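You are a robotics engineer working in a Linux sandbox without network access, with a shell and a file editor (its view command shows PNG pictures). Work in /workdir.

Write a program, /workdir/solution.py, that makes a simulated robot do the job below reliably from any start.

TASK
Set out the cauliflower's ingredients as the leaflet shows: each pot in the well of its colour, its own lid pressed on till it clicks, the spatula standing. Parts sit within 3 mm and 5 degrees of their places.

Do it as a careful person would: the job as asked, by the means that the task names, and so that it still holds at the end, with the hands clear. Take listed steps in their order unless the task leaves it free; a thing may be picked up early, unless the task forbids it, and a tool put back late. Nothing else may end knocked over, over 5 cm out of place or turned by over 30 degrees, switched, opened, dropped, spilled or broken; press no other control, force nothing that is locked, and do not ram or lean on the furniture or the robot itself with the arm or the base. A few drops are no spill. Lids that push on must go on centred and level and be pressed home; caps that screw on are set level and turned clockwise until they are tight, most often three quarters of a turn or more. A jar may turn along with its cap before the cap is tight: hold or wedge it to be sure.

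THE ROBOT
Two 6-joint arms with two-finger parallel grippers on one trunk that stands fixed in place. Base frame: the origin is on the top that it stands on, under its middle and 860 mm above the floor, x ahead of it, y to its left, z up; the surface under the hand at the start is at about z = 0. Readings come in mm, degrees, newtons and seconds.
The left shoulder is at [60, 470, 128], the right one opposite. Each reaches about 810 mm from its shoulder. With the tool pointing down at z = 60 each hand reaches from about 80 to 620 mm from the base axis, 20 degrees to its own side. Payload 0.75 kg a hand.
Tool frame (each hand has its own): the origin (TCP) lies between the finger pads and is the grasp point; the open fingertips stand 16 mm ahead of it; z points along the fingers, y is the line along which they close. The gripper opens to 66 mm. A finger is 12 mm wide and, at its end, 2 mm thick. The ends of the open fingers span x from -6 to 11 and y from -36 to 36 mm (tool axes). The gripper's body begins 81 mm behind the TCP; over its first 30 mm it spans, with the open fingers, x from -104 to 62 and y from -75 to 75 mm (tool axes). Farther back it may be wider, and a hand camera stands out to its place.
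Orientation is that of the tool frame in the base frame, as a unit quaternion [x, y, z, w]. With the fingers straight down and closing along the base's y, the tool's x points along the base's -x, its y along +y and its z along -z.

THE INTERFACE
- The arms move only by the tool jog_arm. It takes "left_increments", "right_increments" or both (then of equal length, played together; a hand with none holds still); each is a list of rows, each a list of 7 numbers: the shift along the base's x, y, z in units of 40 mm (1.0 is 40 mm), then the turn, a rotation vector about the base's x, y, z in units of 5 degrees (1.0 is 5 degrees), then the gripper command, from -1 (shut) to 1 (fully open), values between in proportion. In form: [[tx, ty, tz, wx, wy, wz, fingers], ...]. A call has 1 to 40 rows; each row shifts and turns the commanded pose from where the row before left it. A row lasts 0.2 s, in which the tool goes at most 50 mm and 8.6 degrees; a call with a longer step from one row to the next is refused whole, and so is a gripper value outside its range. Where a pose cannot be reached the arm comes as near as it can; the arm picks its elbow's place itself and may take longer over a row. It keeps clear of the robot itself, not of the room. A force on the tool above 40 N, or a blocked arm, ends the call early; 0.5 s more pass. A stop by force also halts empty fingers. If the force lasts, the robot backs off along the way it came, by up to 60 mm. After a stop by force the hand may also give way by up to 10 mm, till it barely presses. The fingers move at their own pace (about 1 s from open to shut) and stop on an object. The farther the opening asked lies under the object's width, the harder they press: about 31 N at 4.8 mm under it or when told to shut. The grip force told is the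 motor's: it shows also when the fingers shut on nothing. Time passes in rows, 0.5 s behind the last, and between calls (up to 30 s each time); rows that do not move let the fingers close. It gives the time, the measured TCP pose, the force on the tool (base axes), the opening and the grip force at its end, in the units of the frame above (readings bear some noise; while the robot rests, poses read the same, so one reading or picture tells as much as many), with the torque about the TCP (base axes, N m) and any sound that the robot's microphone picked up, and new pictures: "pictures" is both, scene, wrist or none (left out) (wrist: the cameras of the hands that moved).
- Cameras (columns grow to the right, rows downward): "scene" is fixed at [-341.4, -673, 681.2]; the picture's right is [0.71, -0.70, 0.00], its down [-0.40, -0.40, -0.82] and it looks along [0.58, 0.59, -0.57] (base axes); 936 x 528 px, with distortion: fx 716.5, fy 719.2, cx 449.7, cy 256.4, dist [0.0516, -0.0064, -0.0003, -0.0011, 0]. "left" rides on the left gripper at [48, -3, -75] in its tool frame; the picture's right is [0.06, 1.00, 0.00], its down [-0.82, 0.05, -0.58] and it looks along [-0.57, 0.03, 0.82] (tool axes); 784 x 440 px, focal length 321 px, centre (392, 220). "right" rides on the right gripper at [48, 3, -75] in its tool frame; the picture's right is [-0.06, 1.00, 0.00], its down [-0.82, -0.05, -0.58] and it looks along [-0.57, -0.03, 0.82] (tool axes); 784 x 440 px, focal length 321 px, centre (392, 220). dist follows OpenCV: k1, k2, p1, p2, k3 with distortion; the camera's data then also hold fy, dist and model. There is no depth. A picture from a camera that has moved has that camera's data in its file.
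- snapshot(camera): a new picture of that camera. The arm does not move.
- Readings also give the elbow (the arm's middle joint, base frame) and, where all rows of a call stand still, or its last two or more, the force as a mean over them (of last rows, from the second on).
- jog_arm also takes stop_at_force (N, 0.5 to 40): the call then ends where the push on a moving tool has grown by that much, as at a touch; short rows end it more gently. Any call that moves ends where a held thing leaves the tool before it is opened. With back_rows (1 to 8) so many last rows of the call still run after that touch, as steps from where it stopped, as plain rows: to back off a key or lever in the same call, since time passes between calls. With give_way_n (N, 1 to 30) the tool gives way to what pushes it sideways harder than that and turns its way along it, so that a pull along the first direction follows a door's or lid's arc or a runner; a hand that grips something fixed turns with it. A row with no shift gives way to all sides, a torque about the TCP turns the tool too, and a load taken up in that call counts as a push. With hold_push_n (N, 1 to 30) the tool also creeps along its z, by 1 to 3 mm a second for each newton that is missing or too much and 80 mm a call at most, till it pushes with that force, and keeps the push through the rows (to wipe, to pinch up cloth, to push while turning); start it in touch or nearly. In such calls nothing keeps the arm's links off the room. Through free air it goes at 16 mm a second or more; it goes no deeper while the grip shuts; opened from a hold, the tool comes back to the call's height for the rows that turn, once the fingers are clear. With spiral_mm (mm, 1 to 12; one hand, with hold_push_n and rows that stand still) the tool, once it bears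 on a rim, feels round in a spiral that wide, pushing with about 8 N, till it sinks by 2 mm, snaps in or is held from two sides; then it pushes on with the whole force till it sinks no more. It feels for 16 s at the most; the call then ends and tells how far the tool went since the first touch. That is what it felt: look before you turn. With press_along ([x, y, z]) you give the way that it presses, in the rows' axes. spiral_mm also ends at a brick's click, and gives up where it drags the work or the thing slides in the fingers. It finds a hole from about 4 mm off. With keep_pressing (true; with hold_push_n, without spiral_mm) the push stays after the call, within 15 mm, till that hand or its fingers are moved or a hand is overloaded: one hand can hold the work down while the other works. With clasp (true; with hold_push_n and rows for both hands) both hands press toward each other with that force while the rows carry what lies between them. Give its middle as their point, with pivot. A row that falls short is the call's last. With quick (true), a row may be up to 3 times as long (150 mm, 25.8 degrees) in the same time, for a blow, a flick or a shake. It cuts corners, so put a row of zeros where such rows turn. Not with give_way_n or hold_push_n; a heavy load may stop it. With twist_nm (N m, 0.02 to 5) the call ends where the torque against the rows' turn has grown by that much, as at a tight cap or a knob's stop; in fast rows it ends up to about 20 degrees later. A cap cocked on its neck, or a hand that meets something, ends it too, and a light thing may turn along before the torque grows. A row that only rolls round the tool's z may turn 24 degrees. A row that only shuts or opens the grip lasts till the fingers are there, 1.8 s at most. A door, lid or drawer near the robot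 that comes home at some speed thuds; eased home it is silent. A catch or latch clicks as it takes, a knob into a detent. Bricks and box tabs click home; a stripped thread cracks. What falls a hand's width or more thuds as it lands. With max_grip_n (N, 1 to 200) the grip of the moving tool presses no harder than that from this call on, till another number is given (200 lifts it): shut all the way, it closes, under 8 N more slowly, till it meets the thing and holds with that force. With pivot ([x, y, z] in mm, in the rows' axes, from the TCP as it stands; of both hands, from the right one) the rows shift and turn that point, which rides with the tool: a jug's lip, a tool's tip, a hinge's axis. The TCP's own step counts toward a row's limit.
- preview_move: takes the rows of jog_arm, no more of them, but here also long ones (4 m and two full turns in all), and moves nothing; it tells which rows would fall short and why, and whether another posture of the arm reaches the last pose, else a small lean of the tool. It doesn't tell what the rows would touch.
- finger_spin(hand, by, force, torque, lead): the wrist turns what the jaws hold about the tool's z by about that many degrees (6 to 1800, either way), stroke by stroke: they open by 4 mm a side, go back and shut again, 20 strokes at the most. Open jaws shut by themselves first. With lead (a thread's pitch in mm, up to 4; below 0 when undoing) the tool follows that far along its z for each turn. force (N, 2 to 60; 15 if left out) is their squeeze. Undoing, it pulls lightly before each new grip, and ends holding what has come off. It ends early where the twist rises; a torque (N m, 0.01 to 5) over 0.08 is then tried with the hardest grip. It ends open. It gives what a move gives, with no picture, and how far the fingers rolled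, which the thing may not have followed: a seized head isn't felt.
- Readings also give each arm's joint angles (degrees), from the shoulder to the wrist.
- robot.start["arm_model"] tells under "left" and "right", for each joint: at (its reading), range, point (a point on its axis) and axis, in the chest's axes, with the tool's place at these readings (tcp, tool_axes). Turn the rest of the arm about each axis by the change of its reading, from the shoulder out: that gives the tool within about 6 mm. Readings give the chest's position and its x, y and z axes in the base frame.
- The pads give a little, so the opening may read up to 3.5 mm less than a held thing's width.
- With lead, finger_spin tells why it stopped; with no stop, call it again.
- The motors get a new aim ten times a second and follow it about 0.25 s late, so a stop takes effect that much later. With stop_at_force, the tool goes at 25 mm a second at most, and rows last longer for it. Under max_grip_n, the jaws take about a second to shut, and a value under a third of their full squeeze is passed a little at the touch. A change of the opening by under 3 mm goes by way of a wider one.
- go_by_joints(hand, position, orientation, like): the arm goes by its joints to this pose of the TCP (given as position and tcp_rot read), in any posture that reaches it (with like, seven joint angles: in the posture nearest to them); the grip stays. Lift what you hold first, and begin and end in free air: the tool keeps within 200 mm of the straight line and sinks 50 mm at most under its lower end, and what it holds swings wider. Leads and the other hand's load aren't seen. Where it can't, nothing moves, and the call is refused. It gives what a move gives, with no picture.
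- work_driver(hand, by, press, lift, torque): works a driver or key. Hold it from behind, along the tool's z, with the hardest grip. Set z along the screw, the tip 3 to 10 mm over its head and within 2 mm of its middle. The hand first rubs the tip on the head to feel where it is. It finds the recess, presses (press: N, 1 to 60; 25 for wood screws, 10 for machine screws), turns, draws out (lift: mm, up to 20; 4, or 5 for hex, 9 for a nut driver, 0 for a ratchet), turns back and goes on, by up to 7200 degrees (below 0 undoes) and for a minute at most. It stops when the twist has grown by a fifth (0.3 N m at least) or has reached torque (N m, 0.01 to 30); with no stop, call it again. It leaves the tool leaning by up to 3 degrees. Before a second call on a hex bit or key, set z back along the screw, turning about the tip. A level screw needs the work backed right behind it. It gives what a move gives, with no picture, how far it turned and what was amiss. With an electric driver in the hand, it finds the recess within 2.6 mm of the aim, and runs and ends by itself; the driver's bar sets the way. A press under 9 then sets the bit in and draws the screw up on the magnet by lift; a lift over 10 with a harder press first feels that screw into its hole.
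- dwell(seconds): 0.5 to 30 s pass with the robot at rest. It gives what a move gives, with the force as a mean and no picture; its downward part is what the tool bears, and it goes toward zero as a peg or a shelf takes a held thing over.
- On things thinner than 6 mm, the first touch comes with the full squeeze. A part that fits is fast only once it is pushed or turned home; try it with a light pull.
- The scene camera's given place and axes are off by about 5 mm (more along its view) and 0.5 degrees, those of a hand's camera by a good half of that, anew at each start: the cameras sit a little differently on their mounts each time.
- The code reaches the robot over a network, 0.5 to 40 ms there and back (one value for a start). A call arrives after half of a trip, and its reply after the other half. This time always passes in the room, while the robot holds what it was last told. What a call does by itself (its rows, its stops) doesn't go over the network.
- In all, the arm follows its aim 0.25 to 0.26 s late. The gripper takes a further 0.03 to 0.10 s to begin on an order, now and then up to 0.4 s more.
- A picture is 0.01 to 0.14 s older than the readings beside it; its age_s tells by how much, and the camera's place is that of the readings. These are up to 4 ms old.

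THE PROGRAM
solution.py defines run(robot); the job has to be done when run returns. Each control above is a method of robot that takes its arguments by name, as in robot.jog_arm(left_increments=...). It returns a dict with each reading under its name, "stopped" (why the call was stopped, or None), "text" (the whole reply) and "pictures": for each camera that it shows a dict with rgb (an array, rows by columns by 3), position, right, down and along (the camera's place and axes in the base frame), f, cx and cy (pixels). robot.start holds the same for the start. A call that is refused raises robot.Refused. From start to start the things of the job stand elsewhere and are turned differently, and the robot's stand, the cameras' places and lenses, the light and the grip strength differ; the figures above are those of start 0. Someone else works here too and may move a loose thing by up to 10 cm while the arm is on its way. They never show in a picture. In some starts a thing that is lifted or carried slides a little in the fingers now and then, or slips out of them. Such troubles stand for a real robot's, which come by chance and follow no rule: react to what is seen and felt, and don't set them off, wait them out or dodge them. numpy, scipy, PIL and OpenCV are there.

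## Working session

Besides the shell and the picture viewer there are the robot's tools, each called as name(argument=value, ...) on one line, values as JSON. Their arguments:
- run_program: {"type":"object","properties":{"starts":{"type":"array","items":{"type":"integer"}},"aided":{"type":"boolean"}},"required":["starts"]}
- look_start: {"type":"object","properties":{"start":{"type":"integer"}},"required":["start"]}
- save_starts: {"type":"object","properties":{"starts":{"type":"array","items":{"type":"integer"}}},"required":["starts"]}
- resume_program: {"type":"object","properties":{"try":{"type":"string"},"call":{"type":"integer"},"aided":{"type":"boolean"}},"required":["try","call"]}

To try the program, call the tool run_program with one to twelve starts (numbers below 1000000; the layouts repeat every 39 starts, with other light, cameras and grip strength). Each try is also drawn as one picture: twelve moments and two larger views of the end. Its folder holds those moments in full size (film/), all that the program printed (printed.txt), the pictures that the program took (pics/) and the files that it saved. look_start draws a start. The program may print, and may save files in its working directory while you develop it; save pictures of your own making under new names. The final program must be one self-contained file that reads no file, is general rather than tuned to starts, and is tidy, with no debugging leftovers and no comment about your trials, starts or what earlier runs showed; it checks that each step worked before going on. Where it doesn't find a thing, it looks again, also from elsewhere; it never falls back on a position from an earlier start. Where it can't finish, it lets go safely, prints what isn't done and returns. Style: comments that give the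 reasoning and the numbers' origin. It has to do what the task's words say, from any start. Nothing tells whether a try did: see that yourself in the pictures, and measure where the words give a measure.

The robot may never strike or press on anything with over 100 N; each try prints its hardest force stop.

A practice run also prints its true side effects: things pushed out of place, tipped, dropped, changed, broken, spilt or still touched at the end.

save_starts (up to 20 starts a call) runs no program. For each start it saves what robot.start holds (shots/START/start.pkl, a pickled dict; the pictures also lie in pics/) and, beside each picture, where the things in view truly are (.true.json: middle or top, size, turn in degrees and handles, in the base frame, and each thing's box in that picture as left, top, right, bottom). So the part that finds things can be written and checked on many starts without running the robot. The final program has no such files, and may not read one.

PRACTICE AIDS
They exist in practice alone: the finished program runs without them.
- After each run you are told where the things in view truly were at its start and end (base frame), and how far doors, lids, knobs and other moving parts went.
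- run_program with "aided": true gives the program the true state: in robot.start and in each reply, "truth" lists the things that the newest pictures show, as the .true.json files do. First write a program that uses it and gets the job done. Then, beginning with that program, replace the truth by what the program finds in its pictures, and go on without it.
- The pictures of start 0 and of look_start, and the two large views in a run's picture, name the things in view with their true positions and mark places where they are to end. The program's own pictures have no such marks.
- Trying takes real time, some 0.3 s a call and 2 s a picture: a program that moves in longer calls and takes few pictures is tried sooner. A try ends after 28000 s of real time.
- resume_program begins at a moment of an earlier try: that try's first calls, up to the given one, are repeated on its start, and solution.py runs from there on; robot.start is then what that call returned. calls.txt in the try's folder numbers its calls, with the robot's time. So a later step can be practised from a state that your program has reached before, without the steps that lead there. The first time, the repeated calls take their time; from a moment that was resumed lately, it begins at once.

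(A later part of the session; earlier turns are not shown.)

```bash
cd /workdir && cat src/60_job.py; cat dev/dbg.py dev/vw.py dev/util.py dev/ed.py dev/jumps.py
```

```text
# --------------------------------------------------------------------------------------- job


def hand_pose(position, heading, pitch=0.0):
    """A tool pose that faces along a heading; a positive pitch points the fingers ahead."""
    return Pose(position, about_z(heading) @ about_y(-pitch) @ DOWN)


class Job:
    def __init__(self, robot):
        self.robot = robot
        self.calibration = Calibration()
        self.arms = [Arm(robot, side, self.calibration) for side in ("left", "right")]
        self.pots = {colour: Part("pot", colour) for colour in COLOURS}
        self.lids = {colour: Part("lid", colour) for colour in COLOURS}
        self.parts = [*self.pots.values(), *self.lids.values()]
        self.grip = None        # the hold on the part that is being carried
        self.working = None     # the arm that is out over the table

    # ---- getting about

    def room(self, *without):
        return Room(self.calibration, self.parts, without + ((self.grip.part,) if self.grip else ()))

    def load_points(self, arm):
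        points = hand_points(arm.width if self.grip else max(arm.width, arm.opening))
        if self.grip and self.grip.arm is arm:
            points = np.vstack([points, with_margin(self.grip.held @ self.grip.part.shape, 1)])
        return points

    def parking(self, arm):
        """High up and straight ahead of the arm's own shoulder, out of the other's way."""
        shoulder = arm.linkage.shoulder
        return self.calibration.base @ hand_pose([shoulder[0] + 220, 0.9 * shoulder[1], 330], 0)

    def moved(self, stopped):
        if stopped:
            raise Trouble(f"the move was stopped: {stopped}")

    def travel(self, arm, end, picture=True):
        if self.working not in (None, arm):
            other = self.working
            self.travel(other, self.parking(other), picture=False)
        self.working = arm
        arm.local = np.zeros(6)
        path = self.room().route(arm, end, self.load_points(arm), 22 if self.grip else 34)
        self.moved(arm.follow(path, rest=2 if picture else 0, picture=picture))

    def approach(self, arm, goal, picture=True):
        """Comes down on a pose, so that every joint ends on the same side of its friction."""
        aside = about_z(arm.bearing(goal.p)) @ np.array([0, 0.008 * length(goal.p - arm.shoulder), 10])
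        path = arm.line(arm.pose, goal + aside, 12) + [goal + aside, goal + 5 * EZ, goal]
        self.moved(arm.follow(path, rest=2, picture=picture))
        note("approach", arm.pose.step_to(goal) / [1, 1, 1, DEG, DEG, DEG])  #dbg

    def look(self, arm):
        """The hand camera's view, its pose made exact on whatever rings it shows."""
        view = arm.view()
        hidden = [p.pose @ p.shape for p in self.parts if p.pose is not None
                  and not (self.grip and p is self.grip.part)]
        if self.grip:
            hidden.append(arm.pose_at(arm.q) @ self.grip.held @ self.grip.part.shape)
        view.pose, information, count = fit_rings(view, 1.5 * MODEL_SCATTER, hidden, (6, 3, 2))
        if count > 2.5:
            self.calibration.add(arm, view.mount, view.pose, information)
        arm.local = arm.pose_at(arm.q).step_to(view.pose @ view.mount.inverse())
        keep_view(self, arm, view, count)  #dbg
        return view

    # ---- calibration

    def sight_block(self, arm):
        """Takes a picture with an arm that is not calibrated yet, and learns from the rings."""
        calibration, view = self.calibration, arm.view()
        first = not any(s[0] is arm for s in calibration.sightings)
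        seen = find_block(view)
        if seen is None and first:
            return None
        if not calibration.sightings:
            turn = seen.R @ view.pose.R.T
            yaw = about_z(np.arctan2(turn[1, 0], turn[0, 0]))
            calibration.base = Pose((seen.p - yaw @ view.pose.p) * [1, 1, 0], yaw)
        view.pose = seen or view.pose
        view.pose, information, count = fit_rings(view, [6] * 3 + [2 * DEG] * 3, reaches=(14, 8, 4, 2, 2))
        keep_view(self, arm, view, count)  #dbg
        if count < 3:
            return None
        calibration.add(arm, view.mount, view.pose, information, rounds=3)
        return view

    def find_station(self, arm):
        """Looks for the block from high up, where nothing can be in the way."""
        side = np.sign(arm.linkage.shoulder[1])
        for x, y, heading, pitch in ((230, 130, 0, -8), (190, 200, -25, 0), (300, 100, 0, -8),
                                     (200, 100, -45, 0), (260, 280, 0, -10), (170, 140, 0, -12)):
            end = self.calibration.base @ hand_pose([x, side * y, 290], side * heading * DEG, pitch * DEG)
            self.moved(arm.follow(arm.arc(arm.pose, end, 34), rest=2, picture=True))
            view = self.sight_block(arm)
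            if view:
                return view
        raise Trouble("the block is not to be seen")

    def calibrate(self, arm):
        """Finds the arm's errors, its camera's colour cast, and its fingers in the picture."""
        self.working = arm
        views, side = [self.find_station(arm)], np.sign(arm.linkage.shoulder[1])
        # Postures that differ in every joint: x, y, z, heading, pitch.
        for x, y, z, heading, pitch in ((-60, 20, 215, -25, 14), (-25, 120, 190, -80, 10),
                                        (-10, 60, 170, 15, 0), (-110, 40, 140, -20, 28),
                                        (-70, 130, 130, -50, 0), (0, 90, 230, -10, -8),
                                        (-90, 90, 200, -40, 12), (-40, 150, 220, -60, 8)):
            end = hand_pose([x, side * y, z], side * heading * DEG, pitch * DEG)
            for _ in range(12):
                if arm.ease(end) < 2 * DEG:
                    end = end + 15 * unit((arm.shoulder - end.p) * [1, 1, 0])
            self.travel(arm, end)
            views.append(self.sight_block(arm))
            if sum(v is not None for v in views) == 6:
                break
        views = [v for v in views if v]
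        if len(views) < 4:
            raise Trouble("too few sights of the block to calibrate on")
        arm.balance[:] = np.exp(np.median([c for c in map(colour_cast, views) if c is not None], 0))
        # In the mean of the pictures the fingers stay sharp and the background evens out.
        picture = dict(rgb=np.mean([v.rgb for v in views], 0), f=views[0].focal,
                       cx=views[0].centre[0], cy=views[0].centre[1])
        mount = views[-1].mount
        place = fit_fingers(View(picture, mount, arm.balance), arm.width)
        if place is None:
            raise Trouble("the fingers are not to be made out")
        arm.camera_shift = place - mount.p
        self.calibration.sightings = [(a, q, m + arm.camera_shift * (a is arm), *rest)
                                      for a, q, m, *rest in self.calibration.sightings]
        self.calibration.solve(3)
        note("calibrated", arm.side, len(views), arm.camera_shift, arm.balance, arm.figures[:8] / DEG)  #dbg
        return views

    # ---- finding things

    def overviews(self, arm):
        """High poses from which the arm's camera covers its side of the table."""
        side = np.sign(arm.linkage.shoulder[1])
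        poses = [hand_pose([x, side * y, z], side * heading * DEG, pitch * DEG) for x, y, z, heading, pitch in (
            (-110, 260, 290, 0, -14), (60, 310, 300, 0, -8), (50, 150, 270, 0, 0),
            (-130, 110, 270, -20, -12), (-20, 230, 290, -90, -5), (-20, 330, 290, 30, -5),
            (90, 230, 300, -60, 0), (-150, 330, 290, 0, -22))]
        for k, pose in enumerate(poses):
            for _ in range(15):
                if arm.ease(poses[k]) < 2 * DEG:
                    poses[k] = poses[k] + 15 * unit((arm.shoulder - pose.p) * [1, 1, 0]) + -4 * EZ
        return [pose for pose in poses if arm.ease(pose) > 0]

    def register(self, views, colours=COLOURS):
        """Notes where the views show loose parts of these colours. Gives those that they show."""
        seen = []
        for colour in colours:
            if not (self.pots[colour].placed and self.lids[colour].placed):
                for part, (merit, pose) in detect(self.parts, colour, views).items():
                    note("found", part.name, merit, part.middle(pose), pose.axis)  #dbg
                    if merit > 0.55 or part.pose is None:
                        part.pose = pose
                        part.sightings = [v for v in views if part.in_sight(v) > 0.7][-3:]
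                        seen.append(part)
        return seen

    def survey(self):
        """Calibrates each arm and has it look over its side."""
        for arm in self.arms:
            high = arm.pose + EZ * max(0, 300 - arm.pose.p[2])
            self.moved(arm.follow(arm.line(arm.pose, high, 34) + arm.arc(high, self.parking(arm), 34), rest=0))
        views = []
        for arm in self.arms:
            self.calibrate(arm)
            for pose in self.overviews(arm)[:4]:
                self.travel(arm, pose)
                views.append(self.look(arm))
            self.travel(arm, self.parking(arm), picture=False)
            self.working = None
        self.register(views)

    def search(self, part):
        """Looks over the whole table for a part, on the side where it was last seen first."""
        last = part.pose.p if part.pose is not None else EY * (300 if part.kind == "pot" else -300)
        part.pose = None
        for arm in sorted(self.arms, key=lambda a: length(a.shoulder - last)):
            views = []
            for pose in sorted(self.overviews(arm), key=lambda p: length(p.p - last)):
                self.travel(arm, pose)
                views = views[-2:] + [self.look(arm)]
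                if part in self.register(views, [part.colour]):
                    return
        raise Trouble(f"the {part.name} is not to be found")

    def viewpoint(self, point, swing=0.0, arms=None):
        """An arm and a clear pose from which its camera sees a point from near, between the fingers."""
        room, points, best = self.room(), hand_points(FULL_OPENING), (np.inf, None, None)
        for arm in arms or self.arms:
            for turn in np.array([0, 30, -30, 60, -60, 90, -90]) * DEG:
                for pitch in np.array([0, 15, 30, -12]) * DEG:
                    for distance in (175, 215, 270):
                        cost = (abs(turn - swing) + 1.5 * abs(pitch) + (distance - 175) / 100
                                + length(point - arm.shoulder) / 400 + 0.3 * (arm is not self.working))
                        if cost >= best[0]:
                            continue
                        hand = hand_pose(point, arm.bearing(point) + turn, pitch)
                        # The point lies on the camera's ray that passes just beyond the fingertips.
                        hand = hand + hand.R @ (distance * unit(np.array([0.42, 0, -0.9])) - [48, 0, -75])
                        if arm.ease(hand) > 2 * DEG and room.clearance(hand, points) > 8:
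                            best = (cost, arm, hand)
        if best[1] is None:
            raise Trouble("no arm can get a look at that place")
        return best[1:]

    def look_at(self, point, swing=0.0):
        arm, hand = self.viewpoint(point, swing)
        arm.opening = FULL_OPENING
        self.travel(arm, hand)
        return self.look(arm)

    def locate(self, part):
        """Brings the part's pose up to date from near, wherever it has got to."""
        swings = iter(np.array([0, 60, -60, 30, -30, 0]) * DEG)
        for swing in swings:
            if part.pose is None:
                self.search(part)
            view = self.look_at(part.middle(), swing)
            refit = part.fit([view], part.pose, 4, 0.1, 4)
            if part.merit([view], refit) > 0.6 and length(refit.p - part.pose.p) < 8:
                views = part.sightings[-3:] + [view]
            else:
                views = [view]
            merit, pose = detect(self.parts, part.colour, views).get(part, (0, None))
            if merit < 0.5 and len(views) > 1:
                merit, pose = part.merit(views, refit), refit
            note("locate", part.name, merit, len(views), pose and (part.middle(pose), pose.axis))  #dbg
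            if merit < 0.45:
                part.pose, part.sightings = None, []
                continue
            part.pose, part.sightings = pose, views
            self.keep_track(view, part)
            # A part that does not stand flat is seen from two sides before it is believed.
            if merit > 0.6 and (pose.axis[2] > 0.999 or (swing and len(views) > 1)):
                return
        if part.pose is None:
            raise Trouble(f"the {part.name} cannot be made out")

    def keep_track(self, view, but):
        """Notices other loose parts that are no longer where they were."""
        gone = {p.colour for p in self.parts
                if p is not but and not p.placed and p.pose is not None and p.in_sight(view) > 0.9
                and length(p.pose.p - but.pose.p) < 160
                and p.merit([view], p.fit([view], p.pose, 3, 0.05, 3)) < 0.35}
        self.register([view], gone - {but.colour})

    # ---- carrying

    def pick(self, grip, hand):
        arm, part = grip.arm, grip.part

        def at_part():
            """The planned hold, turned and shifted with what is now known of the part."""
            axis = (hand @ grip.held).axis
            return Pose(part.pose.p, turn_onto(axis, part.pose.axis) @ (hand @ grip.held).R) @ grip.held.inverse()

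        room, points = self.room(part), hand_points(FULL_OPENING)
        back = -unit(hand.axis - 0.5 * EZ)
        height = next((h for h in (45, 35, 28) if arm.ease(hand + h * back) > 0
                       and room.clearance(hand + h * back, points) > 3), 22)
        arm.opening = grip.opening
        self.travel(arm, hand + height * back)
        view = self.look(arm)
        views = part.sightings[-2:] + [view]
        flat = part.pose.axis[2] > 0.999
        pose = part.fit(views, part.pose, np.array([3, 3, 0.4 if flat else 3]), 1e-3 if flat else 0.06, 3)
        if flat:
            pose = part.fit([view], pose, np.array([2, 2, 0.1]), 1e-3, 1)
        merit = part.merit([view], pose)
        note("hover", part.name, merit, pose.p - part.pose.p, pose.axis)  #dbg
        if merit < 0.4:
            raise Trouble(f"the {part.name} is no longer where it was")
        part.pose = pose
        hand = at_part()
        self.moved(arm.follow(arm.line(arm.pose, hand + 20 * back, 14) + [hand + 20 * back], rest=1))
        self.moved(arm.follow(arm.line(arm.pose, hand, 8), rest=1, free=False))
        miss = arm.pose.step_to(hand)
        note("at grasp", miss / [1, 1, 1, DEG, DEG, DEG], arm.force)  #dbg
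        if length(miss[:3]) > 4:
            self.moved(arm.follow(arm.line(arm.pose, hand + height * back, 12)))
            raise Trouble(f"the fingers did not get down round the {part.name}")
        if length(miss[:3]) > 1.2:
            self.moved(arm.follow([hand], rest=0))
            self.moved(arm.follow([hand], rest=1))
            note("at grasp", arm.pose.step_to(hand) / [1, 1, 1, DEG, DEG, DEG], arm.force)  #dbg
        self.set_fingers(arm, 0.0)
        note("gripped", arm.width, arm.reply[arm.side + "_gripper_force"], arm.pose.step_to(hand)[:3])  #dbg
        if not -5 < arm.width - 2 * part.radius < 2:
            self.let_go(arm, grip.opening, back)
            raise Trouble(f"the fingers did not close on the {part.name}")
        grip.held = arm.pose.inverse() @ part.pose
        self.grip = grip

    def set_fingers(self, arm, opening):
        arm.opening = opening
        self.moved(arm.send([arm.aim] * 3))

    def let_go(self, arm, opening, back=EZ, picture=False):
        self.set_fingers(arm, opening)
        self.grip = None
        clear = arm.pose + 30 * back
        self.moved(arm.follow(arm.line(arm.pose, clear, 10), rest=2 * picture, picture=picture))

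    def measure_hold(self, view):
        """Measures how the part sits in the fingers now."""
        grip = self.grip
        hand = view.pose @ view.mount.inverse()
        pose = grip.part.fit([view], hand @ grip.held, 4, 0.2, 5, held=True)
        merit = grip.part.merit([view], pose, held=True)
        held = hand.inverse() @ pose
        note("hold", merit, held.p, held.axis[:2] / DEG, "moved", held.p - grip.held.p, angle(held.axis, grip.held.axis) / DEG, grip.arm.width)  #dbg
        if merit > 0.35:
            grip.held = held
        return merit > 0.35

    def hand_for(self, pose, like):
        """The tool pose that brings the held part to a pose, turned about its axis as in like."""
        now = like @ self.grip.held
        return Pose(pose.p, turn_onto(now.axis, pose.axis) @ now.R) @ self.grip.held.inverse()

    def fit_in(self, like, offset):
        """Lowers the held part into its place."""
        grip, arm, part = self.grip, self.grip.arm, self.grip.part
        depth = BLOCK[2] - WELL_FLOOR if part.kind == "pot" else LID_HEIGHT - LID_DISC
        home = part.home
        if part.kind == "lid":
            home = home + (self.pots[part.colour].pose.p - self.pots[part.colour].home.p) * [1, 1, 0]
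        self.travel(arm, self.hand_for(home + (depth + 22) * EZ, like))
        self.measure_hold(self.look(arm))
        foot = -part.height * EZ
        def state(tag):
            now = arm.pose @ grip.held
            note(tag, "foot", now @ foot - home @ foot, "tilt", now.axis[:2] / DEG, "F", arm.force, "w", arm.width)
            return (now @ foot - home @ foot)[2]
        seat = self.hand_for(home + offset, like)
        above = seat + (depth + 4) * EZ
        self.moved(arm.follow([above + 12 * EZ, above + 6 * EZ, above + 2 * EZ, above], rest=1))
        state("above %s" % offset)
        if length(arm.pose.step_to(above)[:2]) > 0.5:
            self.moved(arm.follow([above], rest=1))
            state("again")
        path = arm.line(above, seat, 4)
        self.moved(arm.follow(path + [seat], rest=1, free=False, push=np.r_[np.zeros(len(path)), 4]))
        if state("down") > 3:
            for radius in (2, 4):
                ring = [seat + radius * way + 0.5 * depth * EZ for way in spokes(EZ, 8)]
                self.moved(arm.follow(ring + [seat], rest=1, free=False, push=4))
                if state("wiggle %d" % radius) < 3:
                    break
        if part.kind == "lid":
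            for push in range(8, 33, 4):
                if "click" in arm.heard: break
                self.moved(arm.follow([seat], rest=1, free=False, push=push))
                state("push %d" % push)
        self.moved(arm.follow([arm.pose], rest=1, free=False, picture=True))
        self.measure_hold(self.look(arm))
        state("relaxed")
        self.let_go(arm, 2 * part.radius + 12, picture=True)
        view = self.look(arm)
        part.pose = part.fit([view], part.home, 1.5, 0.03, 2, held=True)
        note("placed", part.name, part.merit([view], part.pose, held=True), part.pose.p - part.home.p, part.pose.axis[:2] / DEG)  #dbg
        part.placed = True

    def put_down(self, pose, like):
        """Sets the held part down on a free spot."""
        arm, part = self.grip.arm, self.grip.part
        self.travel(arm, self.hand_for(pose + 20 * EZ, like))
        self.measure_hold(self.look(arm))
        hand = self.hand_for(pose, like)
        self.moved(arm.follow(arm.line(arm.pose, hand + 8 * EZ, 8), rest=1))
        self.moved(arm.follow(arm.line(arm.pose, hand + -3 * EZ, 4), rest=1, free=False))
        note("put down", arm.pose.step_to(hand)[:3], arm.force)  #dbg
        part.pose, part.sightings = pose, []
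        self.let_go(arm, self.grip.opening, -unit(hand.axis - 0.5 * EZ))

    def carry(self, part, offset):
        """One carry: to the part's place if the hand can do that, else a stage on the way."""
        self.locate(part)
        grip, hand, end, spot = Planner(self.arms, self.room(part), part).plan()
        note("plan", part.name, grip.arm.side, grip.pitch / DEG, hand.p, hand.axis, end.p, end.axis, spot and spot.p)  #dbg
        self.pick(grip, hand)
        if spot is None:
            self.fit_in(end, offset)
        else:
            self.put_down(spot, end)




import pickle, time, traceback
np.set_printoptions(precision=2, suppress=True, linewidth=400)
_LOG = open("notes.txt", "w"); _VIEWS = open("views.pkl", "wb"); _STATE = dict(calls=0, t=0, truth={})
def _fmt(a):
    if isinstance(a, (float, np.floating)): return "%.2f" % a
    if isinstance(a, tuple): return " ".join(map(_fmt, a))
    return " ".join(str(a).split())
def note(*a):
    print("[%d %.0fs]" % (_STATE["calls"], _STATE["t"]), *map(_fmt, a), file=_LOG, flush=True)
def keep_view(job, arm, view, count):
    _STATE["job"] = job
    pickle.dump(dict(call=_STATE["calls"], side=arm.side, pose=(view.pose.p, view.pose.R), mount=(view.mount.p, view.mount.R), width=arm.width, balance=arm.balance.copy(), count=count,
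        png=cv2.imencode(".png", arm.picture["rgb"])[1], truth=arm.reply.get("truth"), base=(job.calibration.base.p, job.calibration.base.R),
        held=job.grip and (job.grip.part.name, job.grip.held.p, job.grip.held.R),
        parts={p.name: (p.pose.p, p.pose.R, p.placed) for p in job.parts if p.pose is not None}), _VIEWS); _VIEWS.flush()
class _Spy:
    def __init__(s, robot): s._r = robot; s.start = robot.start; s.Refused = robot.Refused
    def __getattr__(s, n):
        def f(*a, **k):
            r = getattr(s._r, n)(*a, **k); _STATE["calls"] += 1; _STATE["t"] = r.get("time", _STATE["t"])
            odd = [l for l in r["text"].split("\n") if not l.startswith(("time", "left_", "right_", "chest", "left joints", "right joints", "pictures", "truth", "stops so far", "taken"))]
            if odd: note("  >>", [l[:90] for l in odd])
            return r
        return f
_run = run
def run(robot):
    t = time.time(); c = time.process_time()
    try: _run(_Spy(robot))
    except Exception: note(traceback.format_exc()); print(traceback.format_exc()[-600:])
    note("end", "real %.0f cpu %.0f" % (time.time() - t, time.process_time() - c))
import sys,pickle,glob,cv2,numpy as np
sys.path.insert(0,'/workdir/dev')
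from util import *
exec(''.join(open(f).read() for f in sorted(glob.glob('/workdir/src/*.py'))).replace('#dbg',''))
def note(*a): pass
def views(run):
    out=[]; f=open(f'/workdir/runs/{run}/views.pkl','rb')
    while True:
        try: out.append(pickle.load(f))
        except EOFError: return out
def mk(d):
    rgb=cv2.imdecode(d['png'],1)
    v=View(dict(rgb=rgb,f=321.1,cx=392,cy=220),Pose(*d['pose']),d['balance']); v.mount=Pose(*d['mount']); v.raw=rgb
    v.hand=v.pose@v.mount.inverse()
    for side in (-1,1):
        for hull in FINGER_HULLS: v.cover(v.clear,v.hand@((hull+[0,d['width']/2,0])*[1,side,1]),4)
    return v
def part(name):
    c,k=name.split(); return Spatula() if k=='spatula' else Part(k,c)
def draw(v,p,pose,im,col=(255,255,255),s=1):
    for r,z in ((p.radius,0),(p.radius,-p.side)):
        for q in v.project(pose@(spokes(EZ,48)*r+z*EZ)): cv2.circle(im,tuple(np.round((q+.5)*s-.5).astype(int).tolist()),1,col,-1)
def rings(v,im,s=1):
    for c in WELLS:
        for q in v.project(well_centre(c)+(WELLS[c][2]+RING[1])*spokes(EZ,32)): cv2.circle(im,tuple(np.round((q+.5)*s-.5).astype(int).tolist()),1,(0,0,0),-1)
def show(run,calls,cols=2,scale=1,crop=None,overlay=True):
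    ims=[]
    for d in views(run):
        if d['call'] in calls:
            v=mk(d); im=v.raw.copy()
            if overlay:
                rings(v,im)
                for n,(p,R,pl) in d['parts'].items():
                    if not(d['held'] and d['held'][0]==n): draw(v,part(n),Pose(p,R),im,(255,0,255))
                if d['held']: draw(v,part(d['held'][0]),v.hand@Pose(*d['held'][1:]),im)
            if crop: im=im[crop[1]:crop[3],crop[0]:crop[2]].copy()
            cv2.putText(im,str(d['call']),(4,16),0,.55,(255,255,0),2); ims.append(im)
    sheet(ims,cols,'a',scale)
if __name__=='__main__':
    a=sys.argv; show(a[1],[int(x) for x in a[2].split(',')],int(a[3]) if len(a)>3 else 2,float(a[4]) if len(a)>4 else 1,overlay='raw' not in a)
import cv2,numpy as np,pickle
np.set_printoptions(precision=2,suppress=True,linewidth=220)
def sheet(ims,cols,name='a',scale=1):
    ims=[cv2.cvtColor(i,cv2.COLOR_GRAY2RGB) if i.ndim==2 else i for i in ims]
    h=max(i.shape[0] for i in ims); w=max(i.shape[1] for i in ims)
    rows=-(-len(ims)//cols); S=np.zeros((rows*h,cols*w,3),np.uint8)
    for k,i in enumerate(ims): S[k//cols*h:k//cols*h+i.shape[0],k%cols*w:k%cols*w+i.shape[1]]=i
    if scale!=1: S=cv2.resize(S,None,fx=scale,fy=scale,interpolation=cv2.INTER_AREA if scale<1 else cv2.INTER_CUBIC)
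    cv2.imwrite(f'/workdir/pics/{name}.png',S[...,::-1])
def load(run): return pickle.load(open(f'/workdir/runs/{run}/log.pkl','rb'))
def sub(f,a,b):
    f='/workdir/src/'+f; s=open(f).read(); assert a in s,(f,a); open(f,'w').write(s.replace(a,b))
def between(f,a,b,new):
    f='/workdir/src/'+f; s=open(f).read(); i=s.index(a); j=s.index(b,i) if b else len(s); open(f,'w').write(s[:i]+new+s[j:])
from vw import *
def jumps(run,thr=3):
    last={}
    for d in views(run):
        for t in d['truth'] or []:
            c=np.array(t['centre'],float); n=t['name']; w=n.split(); short=w[0]+' '+w[-1]
            if n in last and length(c-last[n][1])>thr and not(d['held'] and d['held'][0]==short) and not last[n][2]:
                print(run,short,'calls',last[n][0],'->',d['call'],last[n][1],c,'yaw',last[n][3],t.get('yaw'),'tilt',t.get('tilt'))
            last[n]=(d['call'],c,bool(d['held'] and d['held'][0]==short),t.get('yaw'))
if __name__=='__main__':
    for r in sys.argv[1:]: jumps(r)
```

View /workdir/start0/pics/000_scene.png

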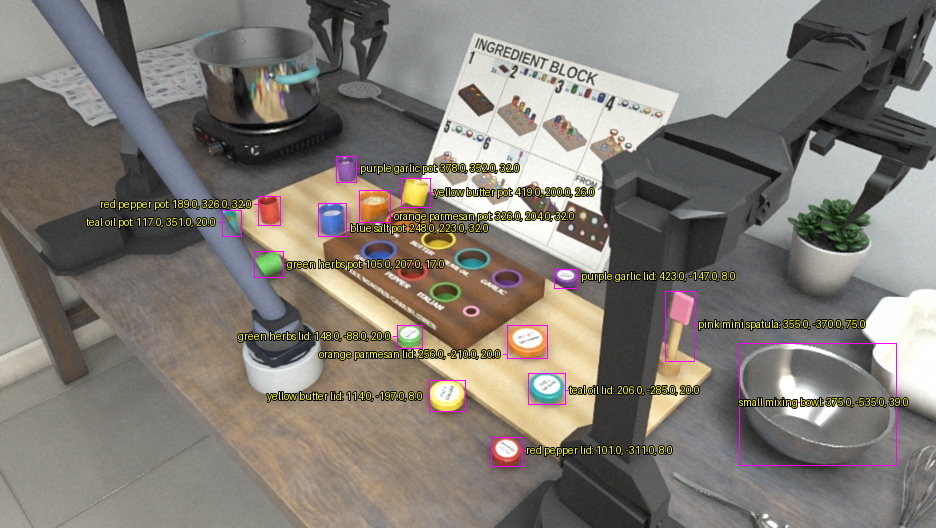

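```bash
cd /workdir && ls runs; grep -h -A9 "plan .* lid" runs/007_start2/notes.txt | grep -v "^--" | head -12 | cut -c1-170; grep -h -E "above|down |push |heard|relaxed" runs/007_start2/notes.txt | tail -42 | cut -c1-150; grep -h -B2 -A3 -i -E "stopped" runs/006_start27/notes.txt | head -12 | cut -c1-220
```

```text
002_start1
004_start0
005_start0
005_start1
005_start5
006_start0
006_start27
007_start10
007_start2
007_start6
007_start9
008_start2
008_start6
009_start2
[125 353s] plan teal lid right 16.00 [-147.44 -282.93 28.27] [ 0.26 0. -0.97] [ 48.17 -43.71 87.04] [ 0.14 0.24 -0.96] None
[126 356s] >> jog_arm ['stops so far: 1, the hardest at 47 N']
[126 356s] hover teal lid 0.87 [-0.15 -0.09 0.04] [-0.51 -0. 0.86]
[127 357s] >> jog_arm ['stops so far: 1, the hardest at 47 N']
[128 359s] >> jog_arm ['stops so far: 1, the hardest at 47 N']
[128 359s] at grasp [-0.17 1.35 0.22 -0.06 0.16 -0.01] [-0.5 0.4 1.3]
[129 360s] >> jog_arm ['stops so far: 1, the hardest at 47 N']
[130 360s] >> jog_arm ['stops so far: 1, the hardest at 47 N']
[130 360s] at grasp [-0.47 0.65 1.33 0.4 0.28 0.04] [ 0.11 -3.2 -0.1 ]
[131 362s] >> jog_arm ['stops so far: 1, the hardest at 47 N']
[147 390s] plan yellow lid right 0.00 [ 56.33 -311.38 33.87] [ 0. 0. -1.] [48.91 35.38 86.5 ] [-0. -0. -1.] None
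[148 392s] >> jog_arm ['stops so far: 1, the hardest at 47 N']
[137 376s] push 8 foot [0.52 1.1 1.52] tilt [ 0. -0.43] F [-2.2 -0.61 17.9 ] w 43.30
[138 377s] push 12 foot [0.52 1.09 1.41] tilt [-0. -0.41] F [-1.2 0.3 21.4] w 43.30
[139 378s] push 16 foot [0.51 1.09 1.31] tilt [-0. -0.41] F [ 0.2 0.7 28.5] w 43.30
[140 379s] push 20 foot [0.51 1.09 1.21] tilt [-0. -0.41] F [-1. 0.6 31.5] w 43.30
[141 380s] push 24 foot [0.51 1.09 1.11] tilt [-0.01 -0.42] F [-1.2 1.1 35.5] w 43.30
[142 381s] push 28 foot [0.4 0.89 0.61] tilt [ 0. -0.41] F [-0.21 1.8 35. ] w 43.30
[143 382s] push 32 foot [ 0.41 0.66 -0.57] tilt [-0.07 -0.31] F [ 0.49 3.6 35.4 ] w 43.30
[144 383s] relaxed foot [0.75 0.41 2.13] tilt [ 0.05 -0.34] F [-0.6 0.5 -2. ] w 43.00
[172 434s] above [0.11 0.99 0. ] foot [ 1.01 3.42 19.71] tilt [-0.47 -1. ] F [ 0.41 -2.3 15.1 ] w 33.40
[174 436s] down foot [-6.93 4.61 6.76] tilt [ 0.36 -1.11] F [-1.9 0.29 32.4 ] w 33.60
[177 442s] push 8 foot [-5.08 3.63 6.4 ] tilt [ 0.19 -1.1 ] F [-2.3 -1.01 30.9 ] w 33.60
[178 443s] push 12 foot [-4.9 3.79 6.08] tilt [ 0.18 -1.26] F [-1.9 -0.21 34.4 ] w 33.60
[179 444s] push 16 foot [-4.8 3.58 5.68] tilt [ 0.18 -1.26] F [ 0.3 1.4 37.6] w 33.60
[199 510s] above [0.11 0.99 0. ] foot [-0.68 1.18 8.33] tilt [-0.13 -0.07] F [ 0.8 -1. 0.5] w 33.60
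[201 512s] >> jog_arm ['heard: snap', 'stops so far: 5, the hardest at 52 N']
[201 512s] down foot [0.19 0.48 1.62] tilt [-0.17 0.41] F [0.6 1. 6.1] w 33.60
[202 513s] push 8 foot [0.25 0.51 1.52] tilt [-0.08 0.34] F [-0.8 -0.2 11.6] w 33.60
[203 514s] push 12 foot [0.37 0.47 1.22] tilt [-0.17 0.42] F [ 0.1 -1.1 17.8] w 33.60
[204 515s] push 16 foot [0.41 0.5 1.23] tilt [-0.24 0.33] F [-1.2 -0.7 22.6] w 33.60
[205 516s] push 20 foot [0.51 0.6 1.13] tilt [-0.24 0.33] F [-0.6 -0.7 26.3] w 33.60
[206 517s] push 24 foot [0.61 0.7 1.13] tilt [-0.24 0.33] F [-0.99 -2.2 32.6 ] w 33.60
[207 518s] push 28 foot [0.74 0.67 0.14] tilt [-0.33 0.4 ] F [ 0.1 -1.8 34.8] w 33.60
[208 518s] push 32 foot [ 0.5 1.07 -1.36] tilt [-0.22 0.17] F [-0.9 -1.8 35. ] w 33.60
[209 520s] relaxed foot [ 0.97 -0.56 5.38] tilt [ 0.09 -0.4 ] F [-1.31 3.4 -3.4 ] w 33.60
[219 547s] above [-1.41 1.42 0. ] foot [-0.02 2.04 8.04] tilt [-0.22 0.03] F [1.89 3.51 0.5 ] w 43.50
[221 550s] down foot [-1.09 2.99 7.95] tilt [-0.36 -1.11] F [-0.6 -0.5 11.8] w 43.50
[224 556s] push 8 foot [-1.8 1.79 7.86] tilt [-0.25 -0.88] F [-1.29 -3.9 17.5 ] w 43.50
[225 557s] push 12 foot [-1.81 1.83 7.77] tilt [-0.23 -0.72] F [-0.39 -2.3 21. ] w 43.50
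[226 558s] push 16 foot [-2.18 2.16 6.78] tilt [-0.32 -0.79] F [ 0.9 -0.1 28.8] w 43.50
[227 558s] push 20 foot [-2.47 1.48 4.8 ] tilt [-0.3 -0.63] F [-0.3 -0.2 30.8] w 43.70
[228 559s] push 24 foot [-5.62 0.47 2.11] tilt [-0.09 -0.18] F [-0.6 -0. 30.1] w 43.90
[292 796s] above [-2.06 2.18 0. ] foot [-3. 2.12 6.67] tilt [0.31 0.04] F [3.38 5.91 1.5 ] w 53.50
[294 798s] down foot [-2.06 3.3 6.13] tilt [-0.5 -1. ] F [-0.2 1.2 17. ] w 53.50
[297 804s] >> jog_arm ['heard: snap', 'stops so far: 6, the hardest at 52 N']
[297 804s] push 8 foot [-4.67 -1.27 0.29] tilt [-0.06 -0.07] F [-0.99 -3.7 19.9 ] w 53.50
[298 805s] push 12 foot [-4.67 -1.17 0.19] tilt [-0.06 -0.07] F [-1.69 -3.21 23.1 ] w 53.50
[299 806s] push 16 foot [-4.67 -1.17 0.09] tilt [-0.06 -0.07] F [-0.3 -0.5 27.7] w 53.50
[300 807s] push 20 foot [-4.66 -0.94 -0.7 ] tilt [-0.15 -0.14] F [-0.8 1.3 34.7] w 53.50
[301 808s] push 24 foot [-4.75 -1.06 -0.94] tilt [-0.4 -0.03] F [-2.68 -4.11 33.7 ] w 53.50
[302 809s] push 28 foot [-4.69 -1.28 -3.54] tilt [-0.4 -0.03] F [ 0.2 1.3 36.2] w 53.50
[303 810s] push 32 foot [ -5.57 -3.22 -13.92] tilt [0.08 1.05] F [ 0.89 2.8 30.5 ] w 53.30
[304 811s] relaxed foot [ -6.81 -5.63 -20.52] tilt [0.1 1.28] F [ 1.39 3.91 -1.7 ] w 52.50
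[28 90s] at grasp [ 0.12 -1.11 0.34 -0.09 0.03 0.28] [0.2 0.2 0.8]
[29 92s] gripped 43.00 32.20 [ 0.73 -0.95 0.96]
[30 94s] >> jog_arm ['stopped in row 9 (left hand): the held thing left the tool; the commanded pose is now the measured one']
[30 94s] Traceback (most recent call last): File "solution.py", line 1508, in run try: _run(_Spy(robot)) ~~~~^^^^^^^^^^^^^ File "solution.py", line 1476, in run job.carry(part) ~~~~~~~~~^^^^^^ File "solution.py", line 14
[30 94s] end real 210 cpu 9
```

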